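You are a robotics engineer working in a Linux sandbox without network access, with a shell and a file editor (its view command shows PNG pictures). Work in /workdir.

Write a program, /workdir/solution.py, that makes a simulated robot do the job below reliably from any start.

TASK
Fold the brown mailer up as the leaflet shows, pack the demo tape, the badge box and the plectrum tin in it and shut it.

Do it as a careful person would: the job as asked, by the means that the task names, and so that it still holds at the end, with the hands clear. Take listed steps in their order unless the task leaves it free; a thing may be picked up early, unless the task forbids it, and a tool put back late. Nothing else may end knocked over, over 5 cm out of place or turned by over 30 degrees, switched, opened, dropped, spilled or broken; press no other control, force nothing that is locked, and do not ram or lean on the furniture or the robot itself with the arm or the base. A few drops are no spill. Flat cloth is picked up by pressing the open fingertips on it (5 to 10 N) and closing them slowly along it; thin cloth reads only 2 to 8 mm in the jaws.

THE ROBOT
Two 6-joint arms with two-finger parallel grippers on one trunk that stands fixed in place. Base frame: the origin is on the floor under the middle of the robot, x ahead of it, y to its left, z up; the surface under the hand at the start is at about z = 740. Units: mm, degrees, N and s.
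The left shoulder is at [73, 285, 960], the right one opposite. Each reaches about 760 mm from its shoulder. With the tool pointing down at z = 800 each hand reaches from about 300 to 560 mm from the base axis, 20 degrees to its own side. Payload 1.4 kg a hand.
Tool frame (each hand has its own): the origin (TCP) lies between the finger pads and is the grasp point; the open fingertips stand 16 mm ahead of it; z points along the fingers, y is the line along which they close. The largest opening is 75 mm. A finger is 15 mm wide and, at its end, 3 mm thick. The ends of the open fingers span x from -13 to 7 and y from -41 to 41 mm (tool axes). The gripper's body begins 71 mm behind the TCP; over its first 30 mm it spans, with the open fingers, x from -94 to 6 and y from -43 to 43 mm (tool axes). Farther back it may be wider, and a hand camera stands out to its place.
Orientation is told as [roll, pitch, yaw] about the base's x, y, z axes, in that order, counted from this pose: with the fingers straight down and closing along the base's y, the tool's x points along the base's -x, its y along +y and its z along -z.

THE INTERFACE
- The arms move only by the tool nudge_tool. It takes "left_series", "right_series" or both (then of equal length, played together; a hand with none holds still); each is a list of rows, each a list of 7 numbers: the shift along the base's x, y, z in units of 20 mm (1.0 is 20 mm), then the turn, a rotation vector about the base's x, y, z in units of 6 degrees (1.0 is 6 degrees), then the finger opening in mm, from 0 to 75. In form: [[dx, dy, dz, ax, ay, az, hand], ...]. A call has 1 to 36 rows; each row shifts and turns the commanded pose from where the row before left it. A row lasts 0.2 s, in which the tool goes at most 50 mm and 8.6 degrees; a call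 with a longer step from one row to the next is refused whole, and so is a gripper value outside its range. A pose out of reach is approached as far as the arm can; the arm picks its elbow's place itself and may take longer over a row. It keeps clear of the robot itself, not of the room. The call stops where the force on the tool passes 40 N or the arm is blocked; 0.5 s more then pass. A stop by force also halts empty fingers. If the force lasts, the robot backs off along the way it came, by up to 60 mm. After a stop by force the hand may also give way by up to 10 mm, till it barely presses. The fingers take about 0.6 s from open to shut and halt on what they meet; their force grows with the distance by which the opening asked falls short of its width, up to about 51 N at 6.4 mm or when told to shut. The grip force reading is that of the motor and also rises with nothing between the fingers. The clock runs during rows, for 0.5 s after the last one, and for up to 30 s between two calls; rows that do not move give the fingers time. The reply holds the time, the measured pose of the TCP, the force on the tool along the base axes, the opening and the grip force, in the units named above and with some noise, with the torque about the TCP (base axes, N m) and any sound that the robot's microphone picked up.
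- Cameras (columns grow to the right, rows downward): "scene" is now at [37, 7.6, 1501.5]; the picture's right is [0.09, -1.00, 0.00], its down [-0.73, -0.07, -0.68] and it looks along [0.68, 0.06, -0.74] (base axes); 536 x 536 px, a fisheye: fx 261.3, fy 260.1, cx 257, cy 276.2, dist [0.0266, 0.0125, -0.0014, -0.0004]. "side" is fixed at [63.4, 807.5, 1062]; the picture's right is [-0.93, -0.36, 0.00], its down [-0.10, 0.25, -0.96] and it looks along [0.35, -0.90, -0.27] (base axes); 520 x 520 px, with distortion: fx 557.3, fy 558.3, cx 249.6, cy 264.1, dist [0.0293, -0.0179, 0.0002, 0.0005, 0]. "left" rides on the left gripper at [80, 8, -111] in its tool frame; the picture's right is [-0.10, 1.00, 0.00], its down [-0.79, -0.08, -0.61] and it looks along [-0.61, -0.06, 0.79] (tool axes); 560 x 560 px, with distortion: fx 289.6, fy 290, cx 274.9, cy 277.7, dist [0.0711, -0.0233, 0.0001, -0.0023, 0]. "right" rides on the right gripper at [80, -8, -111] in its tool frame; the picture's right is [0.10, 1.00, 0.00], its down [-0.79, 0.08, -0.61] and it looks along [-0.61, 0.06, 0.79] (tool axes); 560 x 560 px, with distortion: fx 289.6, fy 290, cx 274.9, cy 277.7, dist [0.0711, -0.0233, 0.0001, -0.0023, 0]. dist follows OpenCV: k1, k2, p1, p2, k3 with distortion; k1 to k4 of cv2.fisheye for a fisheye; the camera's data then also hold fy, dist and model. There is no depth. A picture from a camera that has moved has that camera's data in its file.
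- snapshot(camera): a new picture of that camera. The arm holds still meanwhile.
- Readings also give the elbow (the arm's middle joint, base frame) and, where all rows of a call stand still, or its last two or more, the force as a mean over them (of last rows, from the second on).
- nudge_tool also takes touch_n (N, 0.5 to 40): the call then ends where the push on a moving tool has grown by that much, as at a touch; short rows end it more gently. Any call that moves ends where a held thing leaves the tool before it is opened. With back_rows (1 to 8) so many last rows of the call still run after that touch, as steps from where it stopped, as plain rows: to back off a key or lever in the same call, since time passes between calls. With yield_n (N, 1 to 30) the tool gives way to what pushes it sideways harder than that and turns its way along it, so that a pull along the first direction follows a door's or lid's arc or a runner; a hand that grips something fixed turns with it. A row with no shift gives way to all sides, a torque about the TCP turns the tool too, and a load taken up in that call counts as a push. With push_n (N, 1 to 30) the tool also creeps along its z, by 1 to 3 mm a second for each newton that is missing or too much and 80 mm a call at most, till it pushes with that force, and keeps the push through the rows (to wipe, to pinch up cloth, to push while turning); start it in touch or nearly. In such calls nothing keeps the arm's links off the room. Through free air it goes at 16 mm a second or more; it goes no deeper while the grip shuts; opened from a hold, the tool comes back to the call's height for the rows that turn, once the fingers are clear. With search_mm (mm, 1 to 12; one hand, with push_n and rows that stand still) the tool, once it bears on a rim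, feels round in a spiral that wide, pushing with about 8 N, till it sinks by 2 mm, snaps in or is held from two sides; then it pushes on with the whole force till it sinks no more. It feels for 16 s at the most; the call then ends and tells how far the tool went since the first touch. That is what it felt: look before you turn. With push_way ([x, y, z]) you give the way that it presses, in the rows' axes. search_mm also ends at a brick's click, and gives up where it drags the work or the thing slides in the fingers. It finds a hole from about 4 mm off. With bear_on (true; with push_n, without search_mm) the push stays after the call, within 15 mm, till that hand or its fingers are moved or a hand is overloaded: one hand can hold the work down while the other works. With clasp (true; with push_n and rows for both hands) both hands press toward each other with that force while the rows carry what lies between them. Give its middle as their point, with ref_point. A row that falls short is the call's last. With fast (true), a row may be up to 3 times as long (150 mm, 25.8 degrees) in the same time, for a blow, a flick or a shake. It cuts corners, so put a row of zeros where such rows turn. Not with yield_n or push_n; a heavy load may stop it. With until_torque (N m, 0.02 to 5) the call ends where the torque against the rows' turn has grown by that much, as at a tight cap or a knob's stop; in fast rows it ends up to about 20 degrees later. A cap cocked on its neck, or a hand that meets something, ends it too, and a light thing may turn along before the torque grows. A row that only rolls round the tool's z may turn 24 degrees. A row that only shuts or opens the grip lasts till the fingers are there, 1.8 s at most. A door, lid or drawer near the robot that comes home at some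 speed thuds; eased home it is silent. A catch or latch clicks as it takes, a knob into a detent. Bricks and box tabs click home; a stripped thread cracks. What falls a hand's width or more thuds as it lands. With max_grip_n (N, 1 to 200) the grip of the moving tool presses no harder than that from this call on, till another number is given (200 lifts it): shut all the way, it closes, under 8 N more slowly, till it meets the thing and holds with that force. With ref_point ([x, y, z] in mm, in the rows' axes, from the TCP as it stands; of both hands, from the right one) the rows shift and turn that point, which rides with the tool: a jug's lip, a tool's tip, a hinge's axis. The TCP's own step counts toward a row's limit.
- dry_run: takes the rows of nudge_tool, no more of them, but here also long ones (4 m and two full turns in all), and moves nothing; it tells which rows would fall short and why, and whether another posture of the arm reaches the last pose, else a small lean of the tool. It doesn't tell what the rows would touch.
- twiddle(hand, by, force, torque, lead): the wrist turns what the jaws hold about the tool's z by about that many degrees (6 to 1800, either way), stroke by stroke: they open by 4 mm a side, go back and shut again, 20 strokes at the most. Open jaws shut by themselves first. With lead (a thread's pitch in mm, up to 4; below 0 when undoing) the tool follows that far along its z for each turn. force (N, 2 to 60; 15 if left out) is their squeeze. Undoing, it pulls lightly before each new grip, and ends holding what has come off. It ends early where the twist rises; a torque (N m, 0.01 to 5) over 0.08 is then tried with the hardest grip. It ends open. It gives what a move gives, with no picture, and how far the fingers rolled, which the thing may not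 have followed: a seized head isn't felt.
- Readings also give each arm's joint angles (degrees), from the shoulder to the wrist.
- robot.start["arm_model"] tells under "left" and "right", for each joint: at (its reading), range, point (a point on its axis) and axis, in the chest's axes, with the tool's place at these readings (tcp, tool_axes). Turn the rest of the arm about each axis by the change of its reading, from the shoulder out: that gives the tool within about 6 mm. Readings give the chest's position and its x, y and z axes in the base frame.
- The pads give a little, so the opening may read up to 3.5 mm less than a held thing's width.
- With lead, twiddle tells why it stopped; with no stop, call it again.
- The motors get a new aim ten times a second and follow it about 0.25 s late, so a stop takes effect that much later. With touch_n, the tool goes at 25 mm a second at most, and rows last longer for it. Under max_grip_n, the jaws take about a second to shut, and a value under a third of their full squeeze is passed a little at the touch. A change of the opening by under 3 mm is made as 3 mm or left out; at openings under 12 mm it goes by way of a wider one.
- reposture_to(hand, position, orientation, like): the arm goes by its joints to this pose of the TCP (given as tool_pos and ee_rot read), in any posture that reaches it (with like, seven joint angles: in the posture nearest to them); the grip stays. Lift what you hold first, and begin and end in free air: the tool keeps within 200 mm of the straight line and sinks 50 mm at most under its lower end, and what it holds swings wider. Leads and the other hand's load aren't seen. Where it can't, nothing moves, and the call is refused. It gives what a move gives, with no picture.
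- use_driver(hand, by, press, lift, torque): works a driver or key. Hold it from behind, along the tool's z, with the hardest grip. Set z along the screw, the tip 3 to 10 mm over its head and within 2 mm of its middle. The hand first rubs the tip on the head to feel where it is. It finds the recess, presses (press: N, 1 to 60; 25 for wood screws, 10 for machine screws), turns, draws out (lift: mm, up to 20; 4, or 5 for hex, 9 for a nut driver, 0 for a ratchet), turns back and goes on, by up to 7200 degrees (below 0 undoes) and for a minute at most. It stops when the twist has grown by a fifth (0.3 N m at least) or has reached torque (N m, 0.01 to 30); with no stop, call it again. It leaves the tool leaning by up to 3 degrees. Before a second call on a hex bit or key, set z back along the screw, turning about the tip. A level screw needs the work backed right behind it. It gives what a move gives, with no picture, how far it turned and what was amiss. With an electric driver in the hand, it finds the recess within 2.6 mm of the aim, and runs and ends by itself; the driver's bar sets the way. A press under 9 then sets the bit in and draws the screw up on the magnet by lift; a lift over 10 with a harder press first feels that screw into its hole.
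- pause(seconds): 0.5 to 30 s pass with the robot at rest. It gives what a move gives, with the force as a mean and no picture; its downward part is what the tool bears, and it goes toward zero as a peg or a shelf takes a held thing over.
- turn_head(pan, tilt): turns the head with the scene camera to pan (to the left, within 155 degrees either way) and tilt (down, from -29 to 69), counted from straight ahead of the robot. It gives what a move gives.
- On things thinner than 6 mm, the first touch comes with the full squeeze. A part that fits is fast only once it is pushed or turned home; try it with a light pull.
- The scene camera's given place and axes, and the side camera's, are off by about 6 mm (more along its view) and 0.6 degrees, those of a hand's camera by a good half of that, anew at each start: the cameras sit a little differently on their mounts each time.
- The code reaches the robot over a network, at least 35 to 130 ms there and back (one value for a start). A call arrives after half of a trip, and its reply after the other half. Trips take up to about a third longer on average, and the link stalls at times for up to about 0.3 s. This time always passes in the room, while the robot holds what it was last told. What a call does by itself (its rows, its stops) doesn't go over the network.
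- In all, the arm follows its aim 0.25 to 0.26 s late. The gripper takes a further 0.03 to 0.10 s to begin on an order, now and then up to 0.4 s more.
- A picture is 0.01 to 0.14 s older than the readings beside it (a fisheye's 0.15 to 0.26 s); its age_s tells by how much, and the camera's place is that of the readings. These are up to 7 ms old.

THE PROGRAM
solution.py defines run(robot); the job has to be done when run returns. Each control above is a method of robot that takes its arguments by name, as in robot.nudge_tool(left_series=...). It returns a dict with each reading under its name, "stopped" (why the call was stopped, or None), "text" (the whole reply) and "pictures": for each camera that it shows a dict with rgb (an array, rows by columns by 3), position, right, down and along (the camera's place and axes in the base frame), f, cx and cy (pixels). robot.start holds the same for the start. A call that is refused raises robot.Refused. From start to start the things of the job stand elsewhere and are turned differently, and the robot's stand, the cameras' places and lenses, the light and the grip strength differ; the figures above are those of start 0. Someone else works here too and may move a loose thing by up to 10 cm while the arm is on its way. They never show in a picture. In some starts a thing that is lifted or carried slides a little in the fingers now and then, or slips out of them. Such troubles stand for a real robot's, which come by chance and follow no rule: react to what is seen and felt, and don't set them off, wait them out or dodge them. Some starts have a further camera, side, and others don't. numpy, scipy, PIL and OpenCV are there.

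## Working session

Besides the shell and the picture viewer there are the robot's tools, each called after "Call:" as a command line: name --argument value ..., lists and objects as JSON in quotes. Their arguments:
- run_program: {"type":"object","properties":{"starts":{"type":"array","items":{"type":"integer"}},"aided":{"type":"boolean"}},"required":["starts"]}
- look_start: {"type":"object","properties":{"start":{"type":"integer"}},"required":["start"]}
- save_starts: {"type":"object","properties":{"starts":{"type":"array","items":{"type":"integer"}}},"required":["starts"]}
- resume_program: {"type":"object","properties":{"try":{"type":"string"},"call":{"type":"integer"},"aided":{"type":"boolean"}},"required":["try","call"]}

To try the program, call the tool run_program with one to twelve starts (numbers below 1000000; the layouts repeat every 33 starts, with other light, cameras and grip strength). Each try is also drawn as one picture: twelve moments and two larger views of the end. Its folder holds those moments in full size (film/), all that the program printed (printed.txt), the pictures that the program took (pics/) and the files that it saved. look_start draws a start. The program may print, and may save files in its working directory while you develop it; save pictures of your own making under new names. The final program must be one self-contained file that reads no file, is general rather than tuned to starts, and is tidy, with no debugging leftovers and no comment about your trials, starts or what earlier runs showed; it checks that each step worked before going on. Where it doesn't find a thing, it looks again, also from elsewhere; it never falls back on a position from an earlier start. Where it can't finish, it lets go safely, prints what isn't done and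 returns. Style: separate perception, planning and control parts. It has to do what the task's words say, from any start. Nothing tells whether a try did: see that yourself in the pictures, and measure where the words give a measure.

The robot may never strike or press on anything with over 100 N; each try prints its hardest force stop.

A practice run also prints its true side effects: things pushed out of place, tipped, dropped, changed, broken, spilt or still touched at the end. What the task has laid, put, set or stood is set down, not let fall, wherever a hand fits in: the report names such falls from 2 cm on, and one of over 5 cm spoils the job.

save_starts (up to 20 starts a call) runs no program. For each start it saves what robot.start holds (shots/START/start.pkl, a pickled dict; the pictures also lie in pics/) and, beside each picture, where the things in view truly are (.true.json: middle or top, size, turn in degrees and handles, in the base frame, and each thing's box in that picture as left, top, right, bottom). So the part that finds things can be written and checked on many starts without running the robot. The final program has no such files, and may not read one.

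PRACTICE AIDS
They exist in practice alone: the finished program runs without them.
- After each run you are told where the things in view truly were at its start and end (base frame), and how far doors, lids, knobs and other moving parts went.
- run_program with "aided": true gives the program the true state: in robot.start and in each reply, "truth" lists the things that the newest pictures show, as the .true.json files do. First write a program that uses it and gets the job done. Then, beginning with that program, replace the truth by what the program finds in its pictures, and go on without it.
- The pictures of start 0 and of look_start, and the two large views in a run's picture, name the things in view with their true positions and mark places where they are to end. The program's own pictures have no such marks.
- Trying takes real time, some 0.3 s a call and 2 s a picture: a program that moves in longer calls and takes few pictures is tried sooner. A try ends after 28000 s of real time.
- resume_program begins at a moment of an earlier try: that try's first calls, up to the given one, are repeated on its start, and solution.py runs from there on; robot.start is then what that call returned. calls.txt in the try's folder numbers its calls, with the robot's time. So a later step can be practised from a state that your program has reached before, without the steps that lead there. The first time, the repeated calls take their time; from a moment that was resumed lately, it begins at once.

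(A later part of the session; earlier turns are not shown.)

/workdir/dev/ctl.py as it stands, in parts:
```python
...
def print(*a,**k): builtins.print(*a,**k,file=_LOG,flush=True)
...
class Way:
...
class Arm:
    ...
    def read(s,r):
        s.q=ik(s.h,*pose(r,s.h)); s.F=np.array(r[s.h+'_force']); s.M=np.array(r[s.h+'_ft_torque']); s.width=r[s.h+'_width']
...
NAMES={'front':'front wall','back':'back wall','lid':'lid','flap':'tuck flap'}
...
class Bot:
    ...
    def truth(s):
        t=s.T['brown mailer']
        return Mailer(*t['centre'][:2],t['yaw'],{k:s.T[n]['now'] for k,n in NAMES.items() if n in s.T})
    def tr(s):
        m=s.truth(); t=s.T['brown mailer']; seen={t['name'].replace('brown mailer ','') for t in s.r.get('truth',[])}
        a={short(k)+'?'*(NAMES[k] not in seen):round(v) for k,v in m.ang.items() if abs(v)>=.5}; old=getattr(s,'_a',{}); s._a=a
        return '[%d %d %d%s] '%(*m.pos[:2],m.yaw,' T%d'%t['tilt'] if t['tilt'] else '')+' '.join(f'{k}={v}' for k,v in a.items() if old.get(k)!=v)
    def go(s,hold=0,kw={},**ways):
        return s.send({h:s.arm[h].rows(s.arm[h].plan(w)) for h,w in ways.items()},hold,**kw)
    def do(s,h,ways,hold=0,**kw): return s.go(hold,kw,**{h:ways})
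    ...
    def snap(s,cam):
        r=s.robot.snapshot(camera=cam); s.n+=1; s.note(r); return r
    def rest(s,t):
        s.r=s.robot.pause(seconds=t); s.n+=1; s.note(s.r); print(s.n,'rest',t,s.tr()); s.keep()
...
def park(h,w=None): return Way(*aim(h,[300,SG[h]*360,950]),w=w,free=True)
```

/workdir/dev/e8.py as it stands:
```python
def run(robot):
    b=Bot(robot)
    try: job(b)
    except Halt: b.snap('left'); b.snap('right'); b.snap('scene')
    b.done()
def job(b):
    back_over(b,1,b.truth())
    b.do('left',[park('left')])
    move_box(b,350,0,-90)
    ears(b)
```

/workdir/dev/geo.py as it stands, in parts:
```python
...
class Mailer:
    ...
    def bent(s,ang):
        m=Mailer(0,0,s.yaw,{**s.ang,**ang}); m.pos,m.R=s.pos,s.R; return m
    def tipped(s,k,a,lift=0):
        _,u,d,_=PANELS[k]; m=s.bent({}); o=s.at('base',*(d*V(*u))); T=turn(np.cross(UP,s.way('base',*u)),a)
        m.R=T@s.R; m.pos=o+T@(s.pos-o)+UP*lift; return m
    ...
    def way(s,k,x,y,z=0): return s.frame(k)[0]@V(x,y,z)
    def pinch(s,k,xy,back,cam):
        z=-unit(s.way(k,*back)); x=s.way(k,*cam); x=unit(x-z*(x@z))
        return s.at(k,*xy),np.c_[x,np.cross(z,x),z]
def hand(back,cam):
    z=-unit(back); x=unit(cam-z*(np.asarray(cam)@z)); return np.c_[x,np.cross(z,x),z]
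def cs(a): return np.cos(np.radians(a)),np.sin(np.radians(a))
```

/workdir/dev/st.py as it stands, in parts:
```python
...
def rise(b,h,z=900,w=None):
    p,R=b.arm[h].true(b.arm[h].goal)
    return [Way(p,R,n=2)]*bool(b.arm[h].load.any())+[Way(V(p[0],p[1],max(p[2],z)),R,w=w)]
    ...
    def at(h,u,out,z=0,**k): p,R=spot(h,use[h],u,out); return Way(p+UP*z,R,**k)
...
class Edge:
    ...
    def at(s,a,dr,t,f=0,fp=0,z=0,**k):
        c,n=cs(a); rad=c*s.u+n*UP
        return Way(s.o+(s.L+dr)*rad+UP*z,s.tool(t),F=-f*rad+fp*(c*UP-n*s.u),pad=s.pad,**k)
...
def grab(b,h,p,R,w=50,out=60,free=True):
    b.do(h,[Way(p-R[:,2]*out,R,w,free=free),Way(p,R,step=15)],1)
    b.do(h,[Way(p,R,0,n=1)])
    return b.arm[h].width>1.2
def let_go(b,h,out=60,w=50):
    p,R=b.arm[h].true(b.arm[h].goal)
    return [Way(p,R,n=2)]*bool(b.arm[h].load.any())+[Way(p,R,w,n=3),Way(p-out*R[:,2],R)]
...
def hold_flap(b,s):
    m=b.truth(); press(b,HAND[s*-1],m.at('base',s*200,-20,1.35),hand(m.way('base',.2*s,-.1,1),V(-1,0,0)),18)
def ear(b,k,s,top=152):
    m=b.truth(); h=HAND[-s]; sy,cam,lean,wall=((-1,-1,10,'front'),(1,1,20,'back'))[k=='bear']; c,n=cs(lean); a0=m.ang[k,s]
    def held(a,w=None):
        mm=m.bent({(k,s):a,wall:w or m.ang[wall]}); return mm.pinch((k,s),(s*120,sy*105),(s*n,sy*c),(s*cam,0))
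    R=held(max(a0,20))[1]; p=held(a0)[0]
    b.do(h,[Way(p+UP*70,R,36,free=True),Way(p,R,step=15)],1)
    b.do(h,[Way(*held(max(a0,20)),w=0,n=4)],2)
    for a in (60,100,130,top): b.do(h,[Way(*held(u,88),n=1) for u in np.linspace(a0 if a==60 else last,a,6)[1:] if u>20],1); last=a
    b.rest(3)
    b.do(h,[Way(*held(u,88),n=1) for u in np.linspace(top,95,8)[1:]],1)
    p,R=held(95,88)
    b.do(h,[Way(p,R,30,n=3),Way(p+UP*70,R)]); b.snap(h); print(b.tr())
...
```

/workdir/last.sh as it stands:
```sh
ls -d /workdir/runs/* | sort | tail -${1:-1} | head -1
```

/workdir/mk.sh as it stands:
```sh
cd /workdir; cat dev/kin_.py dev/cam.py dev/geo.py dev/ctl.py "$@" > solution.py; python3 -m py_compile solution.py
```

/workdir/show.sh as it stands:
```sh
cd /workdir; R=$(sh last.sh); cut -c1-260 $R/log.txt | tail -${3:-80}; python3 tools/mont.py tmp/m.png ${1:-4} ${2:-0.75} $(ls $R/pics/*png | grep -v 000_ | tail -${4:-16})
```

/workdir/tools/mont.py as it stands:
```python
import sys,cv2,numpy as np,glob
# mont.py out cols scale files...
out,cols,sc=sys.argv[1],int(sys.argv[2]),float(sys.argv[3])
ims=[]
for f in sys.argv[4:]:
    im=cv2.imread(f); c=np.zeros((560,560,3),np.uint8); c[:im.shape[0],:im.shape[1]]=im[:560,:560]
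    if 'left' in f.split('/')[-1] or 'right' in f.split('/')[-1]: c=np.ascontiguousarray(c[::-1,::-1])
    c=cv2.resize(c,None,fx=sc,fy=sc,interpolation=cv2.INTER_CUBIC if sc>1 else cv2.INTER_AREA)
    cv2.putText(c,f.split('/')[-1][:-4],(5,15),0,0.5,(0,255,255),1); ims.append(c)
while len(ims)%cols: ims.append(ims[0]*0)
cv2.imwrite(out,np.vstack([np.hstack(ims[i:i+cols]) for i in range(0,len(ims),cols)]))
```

Call:
resume_program --try "037_start31" --call 56 --aided true

```text
start 31: the program ran to its end; ended at 286 s after 62 calls; force stops 0; side effects: mo box right inner is still touched; picture: runs/038_start31/film.png
truly, at the start (base frame, mm): brown mailer middle [425.0, -23.0, 741.0], turned -86.0 degrees; demo tape middle [535.0, 317.0, 775.0], turned -55.0 degrees; brown mailer inside top [429.0, -23.0, 743.0], turned -86.0 degrees; badge box middle [358.0, -341.0, 749.0], turned 90.0 degrees; plectrum tin middle [563.0, -209.0, 748.0], turned 96.0 degrees; brown mailer left front ear middle [326.0, 82.0, 741.0], turned to -0.0 degrees (shut 90.0, open 0.0); brown mailer left outer wall middle [416.0, 104.0, 741.0], turned to -0.0 degrees (shut 90.0, open 0.0); brown mailer left wall top middle [413.0, 144.0, 741.0], turned to 0.0 degrees (shut 90.0, open 0.0); brown mailer front wall middle [333.0, -30.0, 741.0], turned to -0.0 degrees (shut 90.0, open 0.0); brown mailer left inner wall middle [410.0, 183.0, 741.0], turned to 0.0 degrees (shut 90.0, open 0.0); brown mailer right front ear middle [342.0, -142.0, 741.0], turned to -0.0 degrees (shut 90.0, open 0.0); brown mailer right inner wall middle [441.0, -229.0, 741.0], turned to 0.0 degrees (shut 90.0, open 0.0); brown mailer right wall top middle [438.0, -190.0, 741.0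], turned to 0.0 degrees (shut 90.0, open 0.0); brown mailer right outer wall middle [435.0, -150.0, 741.0], turned to -0.0 degrees (shut 90.0, open 0.0); brown mailer left back ear middle [508.0, 96.0, 741.0], turned to 0.0 degrees (shut 90.0, open 0.0); brown mailer back wall middle [518.0, -16.0, 741.0], turned to -0.0 degrees (shut 90.0, open 0.0)
truly, at the end (base frame, mm): brown mailer middle [343.0, -2.0, 742.0], turned -90.0 degrees; demo tape middle [377.0, 469.0, 775.0], turned 21.0 degrees; brown mailer inside top [347.0, -2.0, 743.0], turned -90.0 degrees; badge box middle [341.0, -495.0, 749.0], turned -180.0 degrees; plectrum tin middle [445.0, -492.0, 748.0], turned 0.0 degrees; brown mailer right inner wall middle [344.0, -208.0, 741.0], turned to 0.6 degrees (shut 90.0, open 0.0); brown mailer right wall top middle [344.0, -169.0, 741.0], turned to -0.5 degrees (shut 90.0, open 0.0); brown mailer right outer wall middle [344.0, -129.0, 742.0], turned to -0.0 degrees (shut 90.0, open 0.0); brown mailer left lid wing middle [490.0, 106.0, 816.0], turned to 0.5 degrees (shut 90.0, open 0.0); brown mailer left back ear middle [419.0, 111.0, 770.0], turned to -6.9 degrees (shut 90.0, open 0.0); brown mailer right front ear middle [307.0, -91.0, 780.0], turned to 86.9 degrees (shut 90.0, open 0.0); brown mailer right back ear middle [421.0, -114.0, 770.0], turned to -7.3 degrees (shut 90.0, open 0.0); brown mailer lid middle [491.0, -1.0, 816.0], turned to -45.2 degrees (shut 90.0, open 0.0); brown mailer left outer wall middle [342.0, 126.0, 742.0], turned to 0.6 degrees (shut 90.0, open 0.0); brown mailer left front ear middle [306.0, 87.0, 780.0], turned to 87.1 degrees (shut 90.0, open 0.0); brown mailer back wall middle [419.0, -1.0, 773.0], turned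 to 58.4 degrees (shut 90.0, open 0.0)
truly, parts that move: brown mailer left front ear turns from 90 (shut) to 0 (open) degrees: -0 at the start, -1.1 to 151.8 on the way, 87.1 at the end; brown mailer left outer wall turns from 90 (shut) to 0 (open) degrees: -0 at the start, -2.2 to 0.7 on the way, 0.6 at the end; brown mailer left wall top turns from 90 (shut) to 0 (open) degrees: 0 at the start, -0.6 to 0.7 on the way, -0.5 at the end; brown mailer front wall turns from 90 (shut) to 0 (open) degrees: -0 at the start, -0 to 88.4 on the way, 81.8 at the end; brown mailer left inner wall turns from 90 (shut) to 0 (open) degrees: 0 at the start, -0.2 to 1 on the way, 0.6 at the end; brown mailer right front ear turns from 90 (shut) to 0 (open) degrees: -0 at the start, -0 to 151.9 on the way, 86.9 at the end; brown mailer right inner wall turns from 90 (shut) to 0 (open) degrees: 0 at the start, 0 to 1.1 on the way, 0.6 at the end; brown mailer right wall top turns from 90 (shut) to 0 (open) degrees: 0 at the start, -0.5 to 1 on the way, -0.5 at the end
```

```bash
cd /workdir; sh show.sh 4 0.6 70 8 | tail -n +9
```

```text
64 r(-5,-285,210) F(0,0,-0) e(-0,2,1) r(0,-0,0) w0.0 [412 -96 -22] back=123 lid=-76 bear+?=1 wing+=1  
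65 l(-106,64,93) F(1,-1,6) e(-2,2,-6) r(1,0,0) w2.2 [412 -97 -22] back=131 lid=-92  
66 l(-110,33,103) F(0,0,9) e(-6,3,-5) r(1,1,-0) w2.2 [412 -97 -23] back=139 lid=-75 bear-=-4 wing-=1  
67 l(-111,15,103) F(-4,1,17) e(-8,4,-3) r(1,2,-0) w2.2 [412 -97 -23] back=143 lid=-67 bear-=-11  
68 rest 4 [412 -97 -23] back=147 lid=-71 bear-=-25
69 l(-106,119,110) F(-0,-0,2) e(-1,1,-3) r(0,0,0) w1.9 [414 -97 -22] back=86 lid=-50 bear-=-9  
70 l(-140,158,142) F(2,-1,-1) e(-0,1,-1) r(0,-0,-0) w50.2 [414 -97 -22] back=76 lid=-49 wing-=0  
73 l(-279,381,208) F(0,-1,-2) e(-2,-0,-1) r(0,0,-0) w50.2 [414 -97 -22] wing+?=1  
move ('right', -1, 0) 0.5 40.0
74 r(-2,-64,47) F(-1,-0,0) e(-2,-0,-1) r(0,0,-0) w50.5 [414 -97 -22] bear+=-9 top+=1 wing-?=0  
75 r(-2,-65,46) F(0,-1,0) e(-3,0,-1) r(0,0,-0) w2.5 [414 -96 -22] back=75 lid=-48  
76 r(-2,-66,48) F(1,1,0) e(-1,2,1) r(1,0,-0) w2.5 [386 -48 -56] front=80 back=70 lid=-47  
77 r(206,-248,208) F(1,1,-0) e(-4,-3,-1) r(-1,-0,-0) w49.9 [386 -49 -56] back?=70 lid?=-47 inner+=1 fear-?=-1 wing-=0  
move ('right', 1, 0) 1 55.0
78 r(-1,-66,46) F(-1,-1,1) e(-1,-1,-1) r(-0,-0,0) w49.9 [386 -49 -56] back=70 lid=-47 inner+?=1 fear-=-1 wing-?=0  
79 r(-0,-66,46) F(0,1,1) e(-1,-1,-1) r(-0,-0,0) w2.5 [386 -48 -56] front=79  
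80 r(-3,-67,47) F(1,0,-1) e(-1,-2,-0) r(-0,0,-0) w2.5 [350 -2 -90] front=80 back=69 lid=-46  
81 r(357,-51,209) F(0,2,0) e(-1,-1,0) r(0,0,0) w49.6 [350 -2 -90] front?=80 back?=69 lid?=-46 inner+=1 wing+=1  
82 l(-203,-24,-2) F(1,1,17) e(-3,-4,-4) r(-1,1,0) w0.0 [350 -2 -90] front=80 back=69 lid=-46 bear+?=-9 wing+?=1 wing-=0  
83 r(118,-67,47) F(-0,1,1) e(-2,-1,-1) r(-0,0,-0) w35.6 [350 -2 -90] back?=69 lid?=-46 bear+=-9 wing-?=0  
84 r(117,-55,49) F(1,-3,2) e(-2,-4,-0) r(-1,0,-0) w1.9 [348 -2 -91] fear+=21 top-=-1 inner-=1  
85 r(103,-32,48) F(-0,-3,0) e(-1,-6,-1) r(-1,-0,-1) w1.9 [348 -2 -91] front=88 fear+=60 top-=0  
86 r(82,-28,47) F(0,-3,0) e(-1,-6,-2) r(-1,-0,-1) w1.9 [348 -2 -91] back=69 fear+=100 inner+?=1 outer-=-1  
87 r(66,-35,48) F(1,-1,-1) e(-1,-5,-2) r(-1,-0,-1) w1.9 [348 -2 -91] fear+=130 outer-=-2 top-=1  
88 r(58,-44,48) F(-1,-0,0) e(-1,-4,-1) r(-0,-0,-1) w1.9 [348 -2 -91 T1] fear+=152 outer+=1  
89 rest 3 [348 -2 -91 T1] 
90 r(84,-27,48) F(-2,1,-0) e(-1,-4,-1) r(-1,-0,0) w1.9 [348 -2 -91] front=87 fear+=96 top-=0  
91 r(84,-26,118) F(1,-1,-1) e(-1,-4,-1) r(-0,0,-1) w30.1 [348 -2 -91] front=82 fear+=87 top-=-1  
[348 -2 -91] 
93 r(118,82,49) F(-0,1,3) e(-2,3,6) r(1,0,-0) w36.0 [348 -2 -91] front?=82 back=57 bear+=-8 inner+=1 wing+=-2 bear-?=-9  
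94 r(118,63,48) F(-1,3,-1) e(-0,-2,-2) r(-0,-1,0) w0.0 [347 -2 -91] back=56 bear+=-7 wing+=-1 top-=0  
95 r(103,29,50) F(0,-1,0) e(-1,-2,0) r(-0,-0,-0) w0.0 [347 -2 -91]   
96 r(81,25,48) F(1,-2,-1) e(-1,-2,-1) r(-0,0,-0) w0.0 [347 -2 -91] front=81 inner+?=1  
97 r(65,32,48) F(2,-0,-0) e(-2,-2,-1) r(-0,0,-0) w0.0 [347 -2 -91]   
98 r(58,41,48) F(1,-1,0) e(-1,-3,-1) r(-0,-0,-0) w0.0 [347 -2 -91] lid=-45 top+?=1  
99 rest 3 [347 -2 -91] 
100 r(83,24,49) F(-2,0,-0) e(-2,-3,-1) r(-0,-0,-0) w0.0 [347 -2 -91] lid?=-45 top+=1  
101 r(84,24,118) F(0,-0,0) e(-0,-3,-2) r(-0,0,0) w30.1 [347 -2 -91] top+?=1 bear-=-8  
[347 -2 -91] 
103 r(357,-41,211) F(-0,1,0) e(-2,-0,3) r(0,-0,-0) w30.1 l(-360,-54,208) F(1,0,-2) e(1,-1,-1) r(0,0,-0) w0.0 [347 -2 -91] front?=81 back?=56 top+=1 inner+=1  
104 r(199,-24,-3) F(0,1,15) e(-1,-4,-4) r(-0,-1,-0) w0.0 [347 -2 -91] front=81 back=56 lid=-45 fear-?=-1 bear-?=-8  
105 l(-120,-68,47) F(-0,-1,0) e(0,-3,-1) r(-0,-0,0) w36.0 [347 -2 -91] back?=56 lid?=-45 wing+?=-1 fear-=-1 bear-=-8  
106 l(-121,-50,49) F(-2,-1,1) e(-1,-6,-1) r(-1,-0,-0) w1.9 [342 -2 -89] front=82 top+=0 inner+=0 fear-=21 bear-=-7  
107 l(-106,-28,49) F(1,-1,0) e(-1,-6,-0) r(-1,-0,1) w1.9 [342 -2 -89] front=88 outer+=0 fear-=60  
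108 l(-83,-25,49) F(0,-0,-0) e(-1,-6,-1) r(-1,0,0) w1.9 [342 -2 -89] back=58 inner+=1 fear-=100 inner-?=1  
109 l(-68,-32,49) F(-1,-2,0) e(-0,-6,-0) r(-1,0,1) w1.9 [342 -2 -89] outer+=-1 fear-=130  
110 l(-59,-43,49) F(1,1,-0) e(1,-5,0) r(-1,-0,1) w1.9 [343 -2 -90 T1] outer+=-2 top+=1 fear-=152 outer-=1  
111 rest 3 [343 -2 -90 T1] 
112 l(-86,-25,49) F(2,1,0) e(-1,-4,-1) r(-1,-0,-0) w1.9 [343 -2 -90] top+=0 fear-=96  
113 l(-85,-23,120) F(-0,-0,-1) e(0,-2,0) r(-1,-0,0) w30.1 [343 -2 -90] front=82 fear-=87  
[343 -2 -90] 
115 l(-119,78,109) F(-0,-2,-0) e(1,-8,70) r(0,3,3) w36.0 [343 -2 -90] front?=82 lid=-45 top-?=0 wing-=0  [' far as the arm can: row 9 (row 9: joint 4 at its end (1 is at the shoulder); short by 8.0 mm and 4.0 degrees)']
END [343 -2 -90] front?=82 back=58 lid=-45 fear+=87 bear+=-7 top+=0 inner+=1 wing+?=-1 fear-=87 bear-=-7 outer-=1 top-?=0 inner-?=1 wing-=0 real 214 sim 286
```

```bash
cd /workdir; python3 - <<'E'
s=open('dev/st.py').read()
a=s.index('def ear(')
s=s[:a]+'''def ear(b,k,s,top=152,wait=3):
    m=b.truth(); h=HAND[-s]; sy,cam,lean,wall=((-1,-1,10,'front'),(1,1,22,'back'))[k=='bear']; c,n=cs(lean); a0=m.ang[k,s]
    def held(a,w=90,r=105):
        return m.bent({(k,s):a,wall:w}).pinch((k,s),(s*120,sy*r),(s*n,sy*c),(s*cam,0))
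    a1=max(a0,15); R=held(a1)[1]; p=held(a0,m.ang[wall],108)[0]+m.way('base',0,sy*3)
    b.do(h,[Way(p+UP*70,R,40,free=True),Way(p,R,step=15)],1)
    b.do(h,[Way(*held(a1),w=0,n=5)],2)
    if b.arm[h].width<1.2: raise Halt
    b.do(h,[Way(*held(u),n=1) for u in np.linspace(a1,top,21)[1:]],1)
    b.rest(wait)
    b.do(h,[Way(*held(u),n=1) for u in np.linspace(top,95,9)[1:]],1)
    p,R=held(95)
    b.do(h,[Way(p,R,30,n=3),Way(p+UP*70,R)]); b.snap(h); print(b.tr())
def ears(b):
    for s in (1,-1):
        hold_flap(b,-s)
        if b.truth().ang['fear',s]<60: ear(b,'fear',s,wait=8)
        ear(b,'bear',s,wait=15 if s>0 else 3)
        b.go(**{HAND[-s]:[park(HAND[-s])],HAND[s]:rise(b,HAND[s],850)+[park(HAND[s])]})
    b.snap('scene')
'''
open('dev/st.py','w').write(s)
s=open('dev/e8.py').read()
s=s[:s.index('def job')]+'''def job(b):
    ears(b)
'''
open('dev/e8.py','w').write(s)
E
sh mk.sh dev/st.py dev/e8.py; grep -n "" runs/038_start31/calls.txt | sed -n '78,84p'
```

```text
78:78 201.9 s nudge_tool
79:79 202.9 s nudge_tool
80:80 205.9 s nudge_tool
81:81 211.0 s nudge_tool
82:82 215.0 s nudge_tool
83:83 218.4 s nudge_tool
84:84 220.1 s nudge_tool
```

Call:
resume_program --try "038_start31" --call 81 --aided true

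```text
start 31: the program ran to its end; ended at 320 s after 33 calls; force stops 0; side effects: none; picture: runs/039_start31/film.png
truly, at the start (base frame, mm): brown mailer middle [425.0, -23.0, 741.0], turned -86.0 degrees; demo tape middle [535.0, 317.0, 775.0], turned -55.0 degrees; brown mailer inside top [429.0, -23.0, 743.0], turned -86.0 degrees; badge box middle [358.0, -341.0, 749.0], turned 90.0 degrees; plectrum tin middle [563.0, -209.0, 748.0], turned 96.0 degrees; brown mailer left front ear middle [326.0, 82.0, 741.0], turned to -0.0 degrees (shut 90.0, open 0.0); brown mailer left outer wall middle [416.0, 104.0, 741.0], turned to -0.0 degrees (shut 90.0, open 0.0); brown mailer left wall top middle [413.0, 144.0, 741.0], turned to 0.0 degrees (shut 90.0, open 0.0); brown mailer front wall middle [333.0, -30.0, 741.0], turned to -0.0 degrees (shut 90.0, open 0.0); brown mailer left inner wall middle [410.0, 183.0, 741.0], turned to 0.0 degrees (shut 90.0, open 0.0); brown mailer right front ear middle [342.0, -142.0, 741.0], turned to -0.0 degrees (shut 90.0, open 0.0); brown mailer right inner wall middle [441.0, -229.0, 741.0], turned to 0.0 degrees (shut 90.0, open 0.0); brown mailer right wall top middle [438.0, -190.0, 741.0], turned to 0.0 degrees (shut 90.0, open 0.0); brown mailer right outer wall middle [435.0, -150.0, 741.0], turned to -0.0 degrees (shut 90.0, open 0.0); brown mailer left back ear middle [508.0, 96.0, 741.0], turned to 0.0 degrees (shut 90.0, open 0.0); brown mailer back wall middle [518.0, -16.0, 741.0], turned to -0.0 degrees (shut 90.0, open 0.0)
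truly, at the end (base frame, mm): brown mailer middle [347.0, -2.0, 741.0], turned -92.0 degrees; demo tape middle [377.0, 469.0, 775.0], turned 21.0 degrees; brown mailer inside top [351.0, -2.0, 743.0], turned -92.0 degrees; badge box middle [341.0, -495.0, 749.0], turned -180.0 degrees; plectrum tin middle [445.0, -492.0, 748.0], turned 0.0 degrees; brown mailer right inner wall middle [341.0, -209.0, 742.0], turned to 0.5 degrees (shut 90.0, open 0.0); brown mailer left inner wall middle [353.0, 204.0, 743.0], turned to 0.5 degrees (shut 90.0, open 0.0); brown mailer right wall top middle [342.0, -169.0, 742.0], turned to -0.1 degrees (shut 90.0, open 0.0); brown mailer left wall top middle [352.0, 165.0, 742.0], turned to -0.5 degrees (shut 90.0, open 0.0); brown mailer right lid wing middle [462.0, -112.0, 842.0], turned to -1.3 degrees (shut 90.0, open 0.0); brown mailer right outer wall middle [343.0, -130.0, 742.0], turned to 0.0 degrees (shut 90.0, open 0.0); brown mailer right front ear middle [308.0, -88.0, 780.0], turned to 90.3 degrees (shut 90.0, open 0.0); brown mailer left outer wall middle [350.0, 125.0, 742.0], turned to 0.6 degrees (shut 90.0, open 0.0); brown mailer left front ear middle [313.0, 86.0, 780.0], turned to 89.8 degrees (shut 90.0, open 0.0); brown mailer left lid wing middle [468.0, 101.0, 842.0], turned to -1.4 degrees (shut 90.0, open 0.0); brown mailer right back ear middle [384.0, -90.0, 781.0], turned to 90.4 degrees (shut 90.0, open 0.0)
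truly, parts that move: brown mailer left front ear turns from 90 (shut) to 0 (open) degrees: -0 at the start, -1.1 to 151.4 on the way, 89.8 at the end; brown mailer left outer wall turns from 90 (shut) to 0 (open) degrees: -0 at the start, -1.1 to 1 on the way, 0.6 at the end; brown mailer left wall top turns from 90 (shut) to 0 (open) degrees: 0 at the start, -0.6 to 0.1 on the way, -0.5 at the end; brown mailer front wall turns from 90 (shut) to 0 (open) degrees: -0 at the start, -0 to 90.8 on the way, 81.5 at the end; brown mailer left inner wall turns from 90 (shut) to 0 (open) degrees: 0 at the start, -0.2 to 0.7 on the way, 0.5 at the end; brown mailer right front ear turns from 90 (shut) to 0 (open) degrees: -0 at the start, -0 to 152.3 on the way, 90.3 at the end; brown mailer right inner wall turns from 90 (shut) to 0 (open) degrees: 0 at the start, 0 to 1.4 on the way, 0.5 at the end; brown mailer right wall top turns from 90 (shut) to 0 (open) degrees: 0 at the start, -0.5 to 1 on the way, -0.1 at the end
```

```bash
cd /workdir; sh show.sh 3 0.7 70 6
```

```text
resumed /workdir/runs/038_start31/state.pkl 81
82 l(-203,-24,-2) F(-0,0,18) e(-3,-4,-4) r(-1,1,0) w0.0 [350 -2 -90] front=80 back=69 lid=-46 bear+?=-9 top+=1 inner+=1 wing+?=1 fear-=-1 bear-=-9 wing-=0  
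83 r(118,-72,50) F(0,0,-0) e(-2,-3,-1) r(-0,-0,-0) w39.7 [350 -2 -90] back?=69 lid?=-46 bear+=-9 wing-?=0  
84 r(117,-48,50) F(4,-3,3) e(-2,-7,2) r(-1,1,-0) w1.9 [345 -3 -91] front=91 fear+=16 top-=-1 inner-=1  
85 r(56,-41,50) F(-1,1,1) e(-3,-6,2) r(-1,-0,-1) w1.9 [345 -3 -91] back=69 fear+=152 inner+?=1 outer-=-1  
86 rest 8 [345 -3 -91] 
87 r(83,-24,49) F(-1,0,-0) e(-1,-6,1) r(-1,-0,-0) w1.9 [346 -3 -91] front=90 fear+=97 top-=0  
88 r(81,-22,116) F(-1,-0,-1) e(-3,-3,-3) r(-0,0,-0) w29.8 [346 -3 -91] front=82 fear+=90  
[346 -3 -91] 
90 r(118,80,45) F(0,-0,1) e(-2,-3,-1) r(-0,-0,0) w40.0 [346 -3 -91] front?=82 back=60 inner+=1 wing+=-2 bear-?=-9  
91 r(116,49,54) F(2,1,4) e(-3,0,6) r(-0,1,-0) w1.9 [345 -3 -91] back?=60 bear+=14 bear-=-9 inner-=0  
92 r(60,41,54) F(0,-2,3) e(1,-0,5) r(1,-1,0) w1.9 [346 -3 -91] front=82 back=90 lid=-46 bear+=151 top+?=1 inner+?=1 bear-?=-9 outer-=-1 inner-=1  
93 rest 15 [346 -3 -91] 
94 r(84,26,55) F(0,-0,5) e(-0,2,6) r(1,-0,-0) w1.9 [346 -3 -91] front?=82 bear+=95 top+=1 top-=0  
95 r(84,24,118) F(1,-0,-1) e(-1,-0,-1) r(-0,-0,0) w29.8 [346 -3 -91] back=77 bear+=90 top+?=1 bear-=-9  
[346 -3 -91] 
97 r(356,-40,209) F(-0,1,-0) e(-1,-1,1) r(-0,-0,-0) w29.8 l(-361,-56,207) F(0,0,-2) e(1,-3,-1) r(0,0,-0) w0.0 [346 -3 -91] back?=77 lid?=-46 bear+?=90 top+=1 inner+=1 inner-=0 wing-=0  
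98 r(198,-24,-2) F(-0,2,16) e(-2,-4,-4) r(-0,-0,-0) w0.0 [346 -3 -91] front=82 back=77 lid=-46 bear+=90 fear-?=-1 bear-?=-9 wing-?=0  
99 l(-121,-71,50) F(-0,0,0) e(-1,-3,-1) r(-0,0,-0) w40.0 [346 -3 -91] back?=77 lid?=-46 wing+?=-2 fear-=-1 bear-=-9  
100 l(-120,-47,50) F(-2,-2,2) e(-1,-7,2) r(-1,-1,-0) w1.9 [340 -2 -90] front=91 top+=0 inner+=0 fear-=16  
101 l(-59,-40,52) F(2,1,0) e(-1,-5,3) r(-1,0,1) w1.9 [340 -2 -90] front=90 back=75 outer+=-2 inner+=1 fear-=151 outer-=0 inner-?=0  
102 rest 8 [340 -2 -90] 
103 l(-86,-22,51) F(1,1,1) e(-1,-5,2) r(-1,0,-1) w1.9 [340 -2 -90] top+=0 fear-=96  
104 l(-82,-17,119) F(1,1,0) e(2,-0,-0) r(-0,-0,0) w29.8 [340 -2 -90] front=82 fear-=90 top-?=0 wing-=0  
[340 -2 -90] 
106 l(-121,76,47) F(0,-0,1) e(-2,-2,-1) r(-0,0,-0) w40.0 [340 -2 -90] front?=82 back=66 top-=0 inner-=0 wing-=-2  
107 l(-119,46,54) F(-1,1,1) e(2,9,5) r(2,-1,-0) w1.9 [347 -2 -92] back=91 bear-=17 wing-=-1  
108 l(-61,39,54) F(-0,-1,0) e(-1,7,5) r(2,1,-1) w1.9 [347 -2 -92 T1] front=82 back=92 lid=-44 outer+=-3 top+=1 inner+=1 bear-=154 outer-=1 top-?=0 inner-?=0  
109 rest 3 [347 -2 -92 T1] 
110 l(-85,23,53) F(1,1,-0) e(0,9,5) r(2,0,1) w1.9 [347 -2 -92] back=91 bear+?=90 outer+=-1 bear-=98 top-=0  
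111 l(-89,12,119) F(0,0,-1) e(-4,-2,0) r(-0,0,-0) w29.8 [347 -2 -92] back=77 bear+=90 bear-=88 top-?=0  
[347 -2 -92] 
113 l(-362,-61,210) F(1,1,-1) e(-2,-1,1) r(0,0,-0) w29.8 r(356,-35,208) F(-0,-2,-1) e(-3,-0,-1) r(0,0,-0) w0.0 [347 -2 -92] front?=82 back?=77 lid?=-44 inner+=0 wing+=-1 top-=0 inner-=0  
END [347 -2 -92] front?=82 back?=77 lid?=-44 fear+=90 bear+=90 inner+=0 wing+=-1 fear-=90 bear-=88 outer-=1 top-=0 inner-=0 wing-=-1 real 185 sim 320
```

```bash
cd /workdir; cat >> dev/st.py <<'E'
def side_wall(b,s):
    m=b.truth(); h,hl=HAND[-s],HAND[s]; c,n=cs(18)
    if m.ang['inner',-s]>60: anchor=lambda m,**k:Way(m.at('base',-s*87.3,-5,42),hand(m.way('base',0,-n,c),m.way('base',0,-1)),**k); w=anchor(m)
    else:
        anchor=lambda m,**k:Way(*m.bent({'back':85,('bear',-s):90}).pinch(('bear',-s),(-s*117,105),(-s*n,c),(-s,0)),**k)
        w=anchor(m); w.p=m.at(('bear',-s),-s*117,105)
    if not grab(b,hl,w.p,w.R,40): raise Halt
    tool=lambda t:hand(m.way('base',s*cs(t)[1],-n*cs(t)[0],c*cs(t)[0]),m.way('base',0,-1))
    def under(x,z,**k): return Way(m.at('base',s*x,-5,z),tool(55),**k)
    b.go(1,**{hl:[anchor(m),anchor(m.tipped(('outer',-s),9),n=4,M=.1*m.way('base',0,-s))],h:[under(275,80,w=0,free=True)]})
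    b.snap(h); print(b.T[NAMES['inner',s]])
    b.do(h,[under(262,22),under(255,14,step=8),under(217,14,step=15)],1)
    b.do(hl,[anchor(m,n=4),anchor(m,F=-12*UP,n=2)])
    shape=lambda a,f,g=None:m.bent({('outer',s):a,('top',s):min(f/2,90),('inner',s):f-min(f/2,90)})
    def push(a,f,t,force,r=45,**k):
        mm=shape(a,f); return Way(mm.at(('inner',s),s*(170.5+r),-5,-CARD),tool(t),F=force*mm.way(('inner',s),0,0,1),**k)
    for k in ((20,8,55,.5),(40,18,50,1),(60,30,40,1.2),(78,48,25,1.5),(92,70,10,2),(95,92,-8,3)): b.do(h,[push(*k)],1)
    pad=np.sign(tool(0)[:,1]@m.way('base',-s,0))
    def roll(beta,t=0,gap=4,force=3):
        cb,sb=cs(beta); x=84-42*cb-1.35*sb
        return Way(m.at('base',s*x,-5,73.5-42*sb+1.35*cb),tool(t),92+gap-x,F=-force*cb*UP,pad=pad,n=3)
    b.do(h,[roll(3,-8,8)],1); b.snap(h)
    for k in ((20,0,6),(40,0,2),(60,0,0),(75,0,0)): b.do(h,[roll(*k)],1)
    p=m.at('base',s*87.3,-5,31)
    b.do(h,[Way(p,tool(0),0,n=5)],3); b.snap(h)
    b.do(h,let_go(b,h,80,40)); b.snap(h); print(b.tr())
    b.go(**{h:[park(h)],hl:let_go(b,hl,70,35)+[park(hl)]}); b.snap('scene'); print(b.tr())
E
python3 - <<'E'
s=open('/workdir/dev/e8.py').read()
s=s[:s.index('def job')]+'''def job(b):
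    side_wall(b,-1)
    side_wall(b,1)
'''
open('/workdir/dev/e8.py','w').write(s)
E
sh mk.sh dev/st.py dev/e8.py
```

```text
(no output)
```

Call:
resume_program --try "039_start31" --call 113 --aided true

```text
start 31: the program ran to its end; ended at 338 s after 15 calls; force stops 0; side effects: mo box right back ear is still touched; mo box left inner is still touched; picture: runs/040_start31/film.png
truly, at the start (base frame, mm): brown mailer middle [425.0, -23.0, 741.0], turned -86.0 degrees; demo tape middle [535.0, 317.0, 775.0], turned -55.0 degrees; brown mailer inside top [429.0, -23.0, 743.0], turned -86.0 degrees; badge box middle [358.0, -341.0, 749.0], turned 90.0 degrees; plectrum tin middle [563.0, -209.0, 748.0], turned 96.0 degrees; brown mailer left front ear middle [326.0, 82.0, 741.0], turned to -0.0 degrees (shut 90.0, open 0.0); brown mailer left outer wall middle [416.0, 104.0, 741.0], turned to -0.0 degrees (shut 90.0, open 0.0); brown mailer left wall top middle [413.0, 144.0, 741.0], turned to 0.0 degrees (shut 90.0, open 0.0); brown mailer front wall middle [333.0, -30.0, 741.0], turned to -0.0 degrees (shut 90.0, open 0.0); brown mailer left inner wall middle [410.0, 183.0, 741.0], turned to 0.0 degrees (shut 90.0, open 0.0); brown mailer right front ear middle [342.0, -142.0, 741.0], turned to -0.0 degrees (shut 90.0, open 0.0); brown mailer right inner wall middle [441.0, -229.0, 741.0], turned to 0.0 degrees (shut 90.0, open 0.0); brown mailer right wall top middle [438.0, -190.0, 741.0], turned to 0.0 degrees (shut 90.0, open 0.0); brown mailer right outer wall middle [435.0, -150.0, 741.0], turned to -0.0 degrees (shut 90.0, open 0.0); brown mailer left back ear middle [508.0, 96.0, 741.0], turned to 0.0 degrees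 (shut 90.0, open 0.0); brown mailer back wall middle [518.0, -16.0, 741.0], turned to -0.0 degrees (shut 90.0, open 0.0)
truly, at the end (base frame, mm): brown mailer middle [340.0, -5.0, 742.0], turned -89.0 degrees; demo tape middle [377.0, 469.0, 775.0], turned 21.0 degrees; brown mailer inside top [344.0, -5.0, 743.0], turned -89.0 degrees; badge box middle [341.0, -495.0, 749.0], turned -180.0 degrees; brown mailer left inner wall middle [340.0, 41.0, 823.0], turned to 13.3 degrees (shut 90.0, open 0.0); brown mailer right back ear middle [381.0, -90.0, 781.0], turned to 93.3 degrees (shut 90.0, open 0.0); brown mailer left wall top middle [339.0, 79.0, 816.0], turned to 65.4 degrees (shut 90.0, open 0.0); brown mailer left outer wall middle [339.0, 84.0, 779.0], turned to 92.4 degrees (shut 90.0, open 0.0); brown mailer right front ear middle [305.0, -93.0, 780.0], turned to 90.3 degrees (shut 90.0, open 0.0); brown mailer left front ear middle [301.0, 75.0, 781.0], turned to 106.0 degrees (shut 90.0, open 0.0); brown mailer left back ear middle [378.0, 78.0, 782.0], turned to 101.6 degrees (shut 90.0, open 0.0); brown mailer right outer wall middle [343.0, -133.0, 742.0], turned to 0.8 degrees (shut 90.0, open 0.0); brown mailer right lid wing middle [459.0, -110.0, 843.0], turned to -1.3 degrees (shut 90.0, open 0.0); brown mailer back wall middle [404.0, -4.0, 778.0], turned to 78.2 degrees (shut 90.0, open 0.0); brown mailer front wall middle [278.0, -6.0, 778.0], turned to 81.4 degrees (shut 90.0, open 0.0); brown mailer right wall top middle [343.0, -172.0, 742.0], turned to 0.0 degrees (shut 90.0, open 0.0)
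truly, parts that move: brown mailer left front ear turns from 90 (shut) to 0 (open) degrees: -0 at the start, -1 to 151.4 on the way, 106 at the end; brown mailer left outer wall turns from 90 (shut) to 0 (open) degrees: -0 at the start, -1.1 to 92.5 on the way, 92.4 at the end; brown mailer left wall top turns from 90 (shut) to 0 (open) degrees: 0 at the start, -0.6 to 65.4 on the way, 65.4 at the end; brown mailer front wall turns from 90 (shut) to 0 (open) degrees: -0 at the start, -0 to 90.8 on the way, 81.4 at the end; brown mailer left inner wall turns from 90 (shut) to 0 (open) degrees: 0 at the start, -0.2 to 13.3 on the way, 13.3 at the end; brown mailer right front ear turns from 90 (shut) to 0 (open) degrees: -0 at the start, -0 to 152.3 on the way, 90.3 at the end; brown mailer right inner wall turns from 90 (shut) to 0 (open) degrees: 0 at the start, 0 to 1.4 on the way, 0.4 at the end; brown mailer right wall top turns from 90 (shut) to 0 (open) degrees: 0 at the start, -0.5 to 1 on the way, 0 at the end
```

```bash
cd /workdir; sh show.sh 4 0.6 70 12
```

```text
resumed /workdir/runs/039_start31/state.pkl 113
114 r(86,35,52) F(-1,0,0) e(-2,-3,-2) r(-0,-0,0) w40.0 [347 -2 -92] front=82 back=77 lid=-44 fear+=90 bear+=90 inner+=0 wing+=-1 fear-=90 bear-=88 outer-?=1 top-?=0 inner-?=0 wing-?=-1  
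115 r(88,34,51) F(-0,-0,1) e(-1,-3,-3) r(-0,-0,0) w1.9 [346 -1 -91]   
116 r(94,33,51) F(-0,2,0) e(-2,1,1) r(1,-0,0) w2.2 l(-275,-6,78) F(-0,0,1) e(-1,-2,-2) r(0,0,-0) w0.0 [346 -1 -92 T8] back=78 outer+=8 fear-?=90 bear-?=88 top-=0 inner-=0  
{'name': 'brown mailer left inner wall', 'centre': [352.0, 203.0, 785.0], 'handles': [[352.0, 231.0, 789.0]], 'moves': 'turns', 'axis': [1.0, -0.03, 0.0], 'pivot': [351.0, 168.0, 780.0], 'now': 0.5, 'shut_open': [90.0, 0.0]}
118 l(-217,-6,13) F(-1,0,-1) e(-1,-2,-1) r(0,0,-0) w0.0 [346 -1 -92 T8]   
119 r(86,31,49) F(1,-2,12) e(-1,-2,-1) r(0,-0,-0) w1.9 [345 -2 -92 T1] back=79 outer+=1 outer-=10 top-=6 inner-=5  
120 l(-210,-1,45) F(-2,1,-2) e(-2,-2,-2) r(0,0,0) w0.0 [344 -3 -91 T3] back=81 bear+=91 outer-=17 top-=9 inner-=8  
121 l(-180,5,88) F(-1,2,-0) e(-2,-0,-1) r(0,-0,0) w0.0 [343 -3 -90 T4] front?=82 back=82 lid?=-44 bear+=92 fear-=90 bear-=88 outer-=39 top-=8 inner-=7  
122 l(-134,5,115) F(-1,1,-1) e(0,0,-0) r(0,-0,-0) w0.0 [342 -4 -90 T4] bear+=93 outer+=2 outer-=66 top-=7 inner-=6  
123 l(-83,1,113) F(-2,-2,1) e(-1,-4,-3) r(-0,0,-0) w0.0 [341 -4 -89 T1] back=78 outer+=1 bear-=90 outer-=90 top-=8  
124 l(-55,1,92) F(-3,-1,2) e(-10,-3,-4) r(-1,2,0) w0.0 [340 -5 -89] front=81 fear-=106 bear-=102 outer-=92 top-=50 inner-=13  
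125 l(-51,1,82) F(-2,-1,2) e(-14,-2,7) r(-1,-8,-0) w0.0 [340 -5 -89] top-=65  ['oached as far as the arm can: row 2 (row 2: the arm would meet the other arm; short by 5.0 mm and 3.0 degrees)']
END [340 -5 -89] front=81 back=78 lid?=-44 fear+=90 bear+=93 outer+=1 wing+=-1 fear-=106 bear-=102 outer-=92 top-=65 inner-=13 wing-?=-1 real 32 sim 338
```

View /workdir/tmp/m.png

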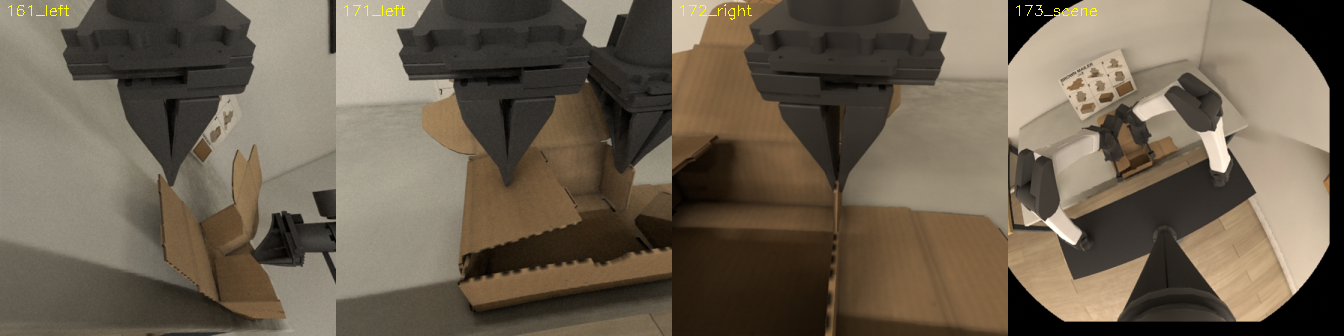

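```bash
cd /workdir; python3 - <<'E'
s=open('dev/st.py').read()
a=s.index("    for k in ((20,8,55,.5)"); b=s.index("    def roll(beta")
s=s[:a]+'''    pad=np.sign(tool(0)[:,1]@m.way('base',-s,0))
    b.do(h,[push(*k) for k in ((20,12,55,.5),(42,15,50,1),(66,16,38,1.2))],1)
    b.do(h,[push(85,22,25,1.2,w=56,pad=pad,n=6)],1)
    for k in ((89,48,16,1.5),(89,70,10,2.5)): b.do(h,[push(*k,pad=pad)],1)
'''+s[b:]
s=s.replace("b.do(h,[roll(3,-8,8)],1); b.snap(h)","b.do(h,[roll(3,6,4)],1); b.snap(h)").replace("((20,0,6),(40,0,2),(60,0,0),(75,0,0))","((20,3,1),(40,0,0),(60,0,0),(75,0,0))")
s=s.replace("    b.snap(h); print(b.T[NAMES['inner',s]])\n","")
open('dev/st.py','w').write(s)
E
sh mk.sh dev/st.py dev/e8.py
```

```text
(no output)
```

Call:
resume_program --try "039_start31" --call 113 --aided true

```text
start 31: the program ran to its end; ended at 344 s after 18 calls; force stops 0; side effects: mo box right back ear is still touched; mo box left side is still touched; mo box left inner is still touched; picture: runs/041_start31/film.png
truly, at the start (base frame, mm): brown mailer middle [425.0, -23.0, 741.0], turned -86.0 degrees; demo tape middle [535.0, 317.0, 775.0], turned -55.0 degrees; brown mailer inside top [429.0, -23.0, 743.0], turned -86.0 degrees; badge box middle [358.0, -341.0, 749.0], turned 90.0 degrees; plectrum tin middle [563.0, -209.0, 748.0], turned 96.0 degrees; brown mailer left front ear middle [326.0, 82.0, 741.0], turned to -0.0 degrees (shut 90.0, open 0.0); brown mailer left outer wall middle [416.0, 104.0, 741.0], turned to -0.0 degrees (shut 90.0, open 0.0); brown mailer left wall top middle [413.0, 144.0, 741.0], turned to 0.0 degrees (shut 90.0, open 0.0); brown mailer front wall middle [333.0, -30.0, 741.0], turned to -0.0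 degrees (shut 90.0, open 0.0); brown mailer left inner wall middle [410.0, 183.0, 741.0], turned to 0.0 degrees (shut 90.0, open 0.0); brown mailer right front ear middle [342.0, -142.0, 741.0], turned to -0.0 degrees (shut 90.0, open 0.0); brown mailer right inner wall middle [441.0, -229.0, 741.0], turned to 0.0 degrees (shut 90.0, open 0.0); brown mailer right wall top middle [438.0, -190.0, 741.0], turned to 0.0 degrees (shut 90.0, open 0.0); brown mailer right outer wall middle [435.0, -150.0, 741.0], turned to -0.0 degrees (shut 90.0, open 0.0); brown mailer left back ear middle [508.0, 96.0, 741.0], turned to 0.0 degrees (shut 90.0, open 0.0); brown mailer back wall middle [518.0, -16.0, 741.0], turned to -0.0 degrees (shut 90.0, open 0.0)
truly, at the end (base frame, mm): brown mailer middle [342.0, -4.0, 742.0], turned -90.0 degrees; demo tape middle [377.0, 469.0, 775.0], turned 21.0 degrees; brown mailer inside top [346.0, -4.0, 743.0], turned -90.0 degrees; badge box middle [341.0, -495.0, 749.0], turned -180.0 degrees; brown mailer left inner wall middle [342.0, 72.0, 784.0], turned to 109.0 degrees (shut 90.0, open 0.0); brown mailer left wall top middle [342.0, 84.0, 817.0], turned to 56.0 degrees (shut 90.0, open 0.0); brown mailer left outer wall middle [342.0, 87.0, 778.0], turned to 90.3 degrees (shut 90.0, open 0.0); brown mailer right back ear middle [382.0, -90.0, 781.0], turned to 92.1 degrees (shut 90.0, open 0.0); brown mailer left front ear middle [305.0, 84.0, 780.0], turned to 90.2 degrees (shut 90.0, open 0.0); brown mailer left back ear middle [381.0, 83.0, 781.0], turned to 91.8 degrees (shut 90.0, open 0.0); brown mailer right front ear middle [306.0, -91.0, 780.0], turned to 90.3 degrees (shut 90.0, open 0.0); brown mailer right outer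 wall middle [343.0, -131.0, 742.0], turned to 0.6 degrees (shut 90.0, open 0.0); brown mailer right lid wing middle [459.0, -110.0, 843.0], turned to -1.3 degrees (shut 90.0, open 0.0); brown mailer back wall middle [406.0, -3.0, 777.0], turned to 78.4 degrees (shut 90.0, open 0.0); brown mailer front wall middle [281.0, -4.0, 778.0], turned to 81.3 degrees (shut 90.0, open 0.0); brown mailer right wall top middle [343.0, -171.0, 743.0], turned to -0.1 degrees (shut 90.0, open 0.0)
truly, parts that move: brown mailer left front ear turns from 90 (shut) to 0 (open) degrees: -0 at the start, -0 to 98 on the way, 90.2 at the end; brown mailer left outer wall turns from 90 (shut) to 0 (open) degrees: -0 at the start, -0 to 91.4 on the way, 90.3 at the end; brown mailer left wall top turns from 90 (shut) to 0 (open) degrees: 0 at the start, -0.5 to 70.1 on the way, 56 at the end; brown mailer front wall turns from 90 (shut) to 0 (open) degrees: -0 at the start, -0 to 81.5 on the way, 81.3 at the end; brown mailer left inner wall turns from 90 (shut) to 0 (open) degrees: 0 at the start, 0 to 109 on the way, 109 at the end; brown mailer right front ear turns from 90 (shut) to 0 (open) degrees: -0 at the start, -0 to 90.3 on the way, 90.3 at the end; brown mailer right inner wall turns from 90 (shut) to 0 (open) degrees: 0 at the start, 0 to 0.5 on the way, 0.4 at the end; brown mailer right wall top turns from 90 (shut) to 0 (open) degrees: 0 at the start, -0.1 to 0 on the way, -0.1 at the end
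```

```bash
cd /workdir; sh show.sh 4 0.6 70 12 | tail -n +6
```

```text
118 r(87,32,50) F(-0,-0,11) e(-2,-1,-0) r(0,0,-0) w1.9 [345 -1 -92 T1] bear+=91 outer+=1 outer-=10 top-=6 inner-=5  
119 l(-134,3,119) F(-2,0,-2) e(-2,-2,1) r(-0,-0,-0) w0.0 [342 -3 -90 T3] front?=82 back=81 lid?=-44 bear+=93 outer+=2 fear-=90 bear-=88 outer-=66 top-=7 inner-=6  
120 l(-86,0,125) F(-1,-1,-0) e(1,-3,1) r(0,-1,-0) w56.1 [342 -3 -90 T1] back=78 outer+=1 bear-=90 outer-=90 top-=6 inner-=5  
121 l(-61,1,112) F(-2,-1,2) e(-2,-1,-0) r(-0,-0,-0) w55.8 [342 -3 -90] bear+=92 fear-=98 bear-=96 outer-=91 top-=25 inner-=14  
122 l(-48,1,97) F(-1,-2,1) e(-0,-1,-1) r(-0,-0,-0) w56.1 [342 -3 -90] top-=48  
123 l(-44,1,72) F(-1,0,3) e(-1,-1,-0) r(0,-0,-0) w53.0 [342 -3 -90] front=81 fear-=91 bear-=95 outer-=90 top-=67 inner-=28  
125 l(-48,0,59) F(-2,-1,3) e(-3,-1,-2) r(0,0,0) w50.2 [342 -3 -90] fear-=90 bear-=94 outer-=89 top-=70 inner-=45  
126 l(-53,1,49) F(-2,-1,3) e(-1,-0,1) r(-0,-0,-0) w40.6 [342 -3 -90] bear-=93 top-=67 inner-=64  
127 l(-64,4,40) F(-0,-0,2) e(-1,2,2) r(1,0,-0) w30.1 [342 -3 -90] outer-=90 top-=60 inner-=90  
128 l(-75,4,39) F(-1,-1,5) e(-1,2,5) r(0,0,1) w18.3 [342 -4 -90] fear-=91 bear-=92 top-=56 inner-=109 stopped in row 4 (left hand): the held thing left the tool; the commanded pose is now the measured one 
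END [342 -4 -90] front=81 back=78 lid?=-44 fear+=90 bear+=92 outer+=1 wing+=-1 fear-=90 bear-=92 outer-=90 top-=56 inner-=109 wing-?=-1 real 57 sim 344
```

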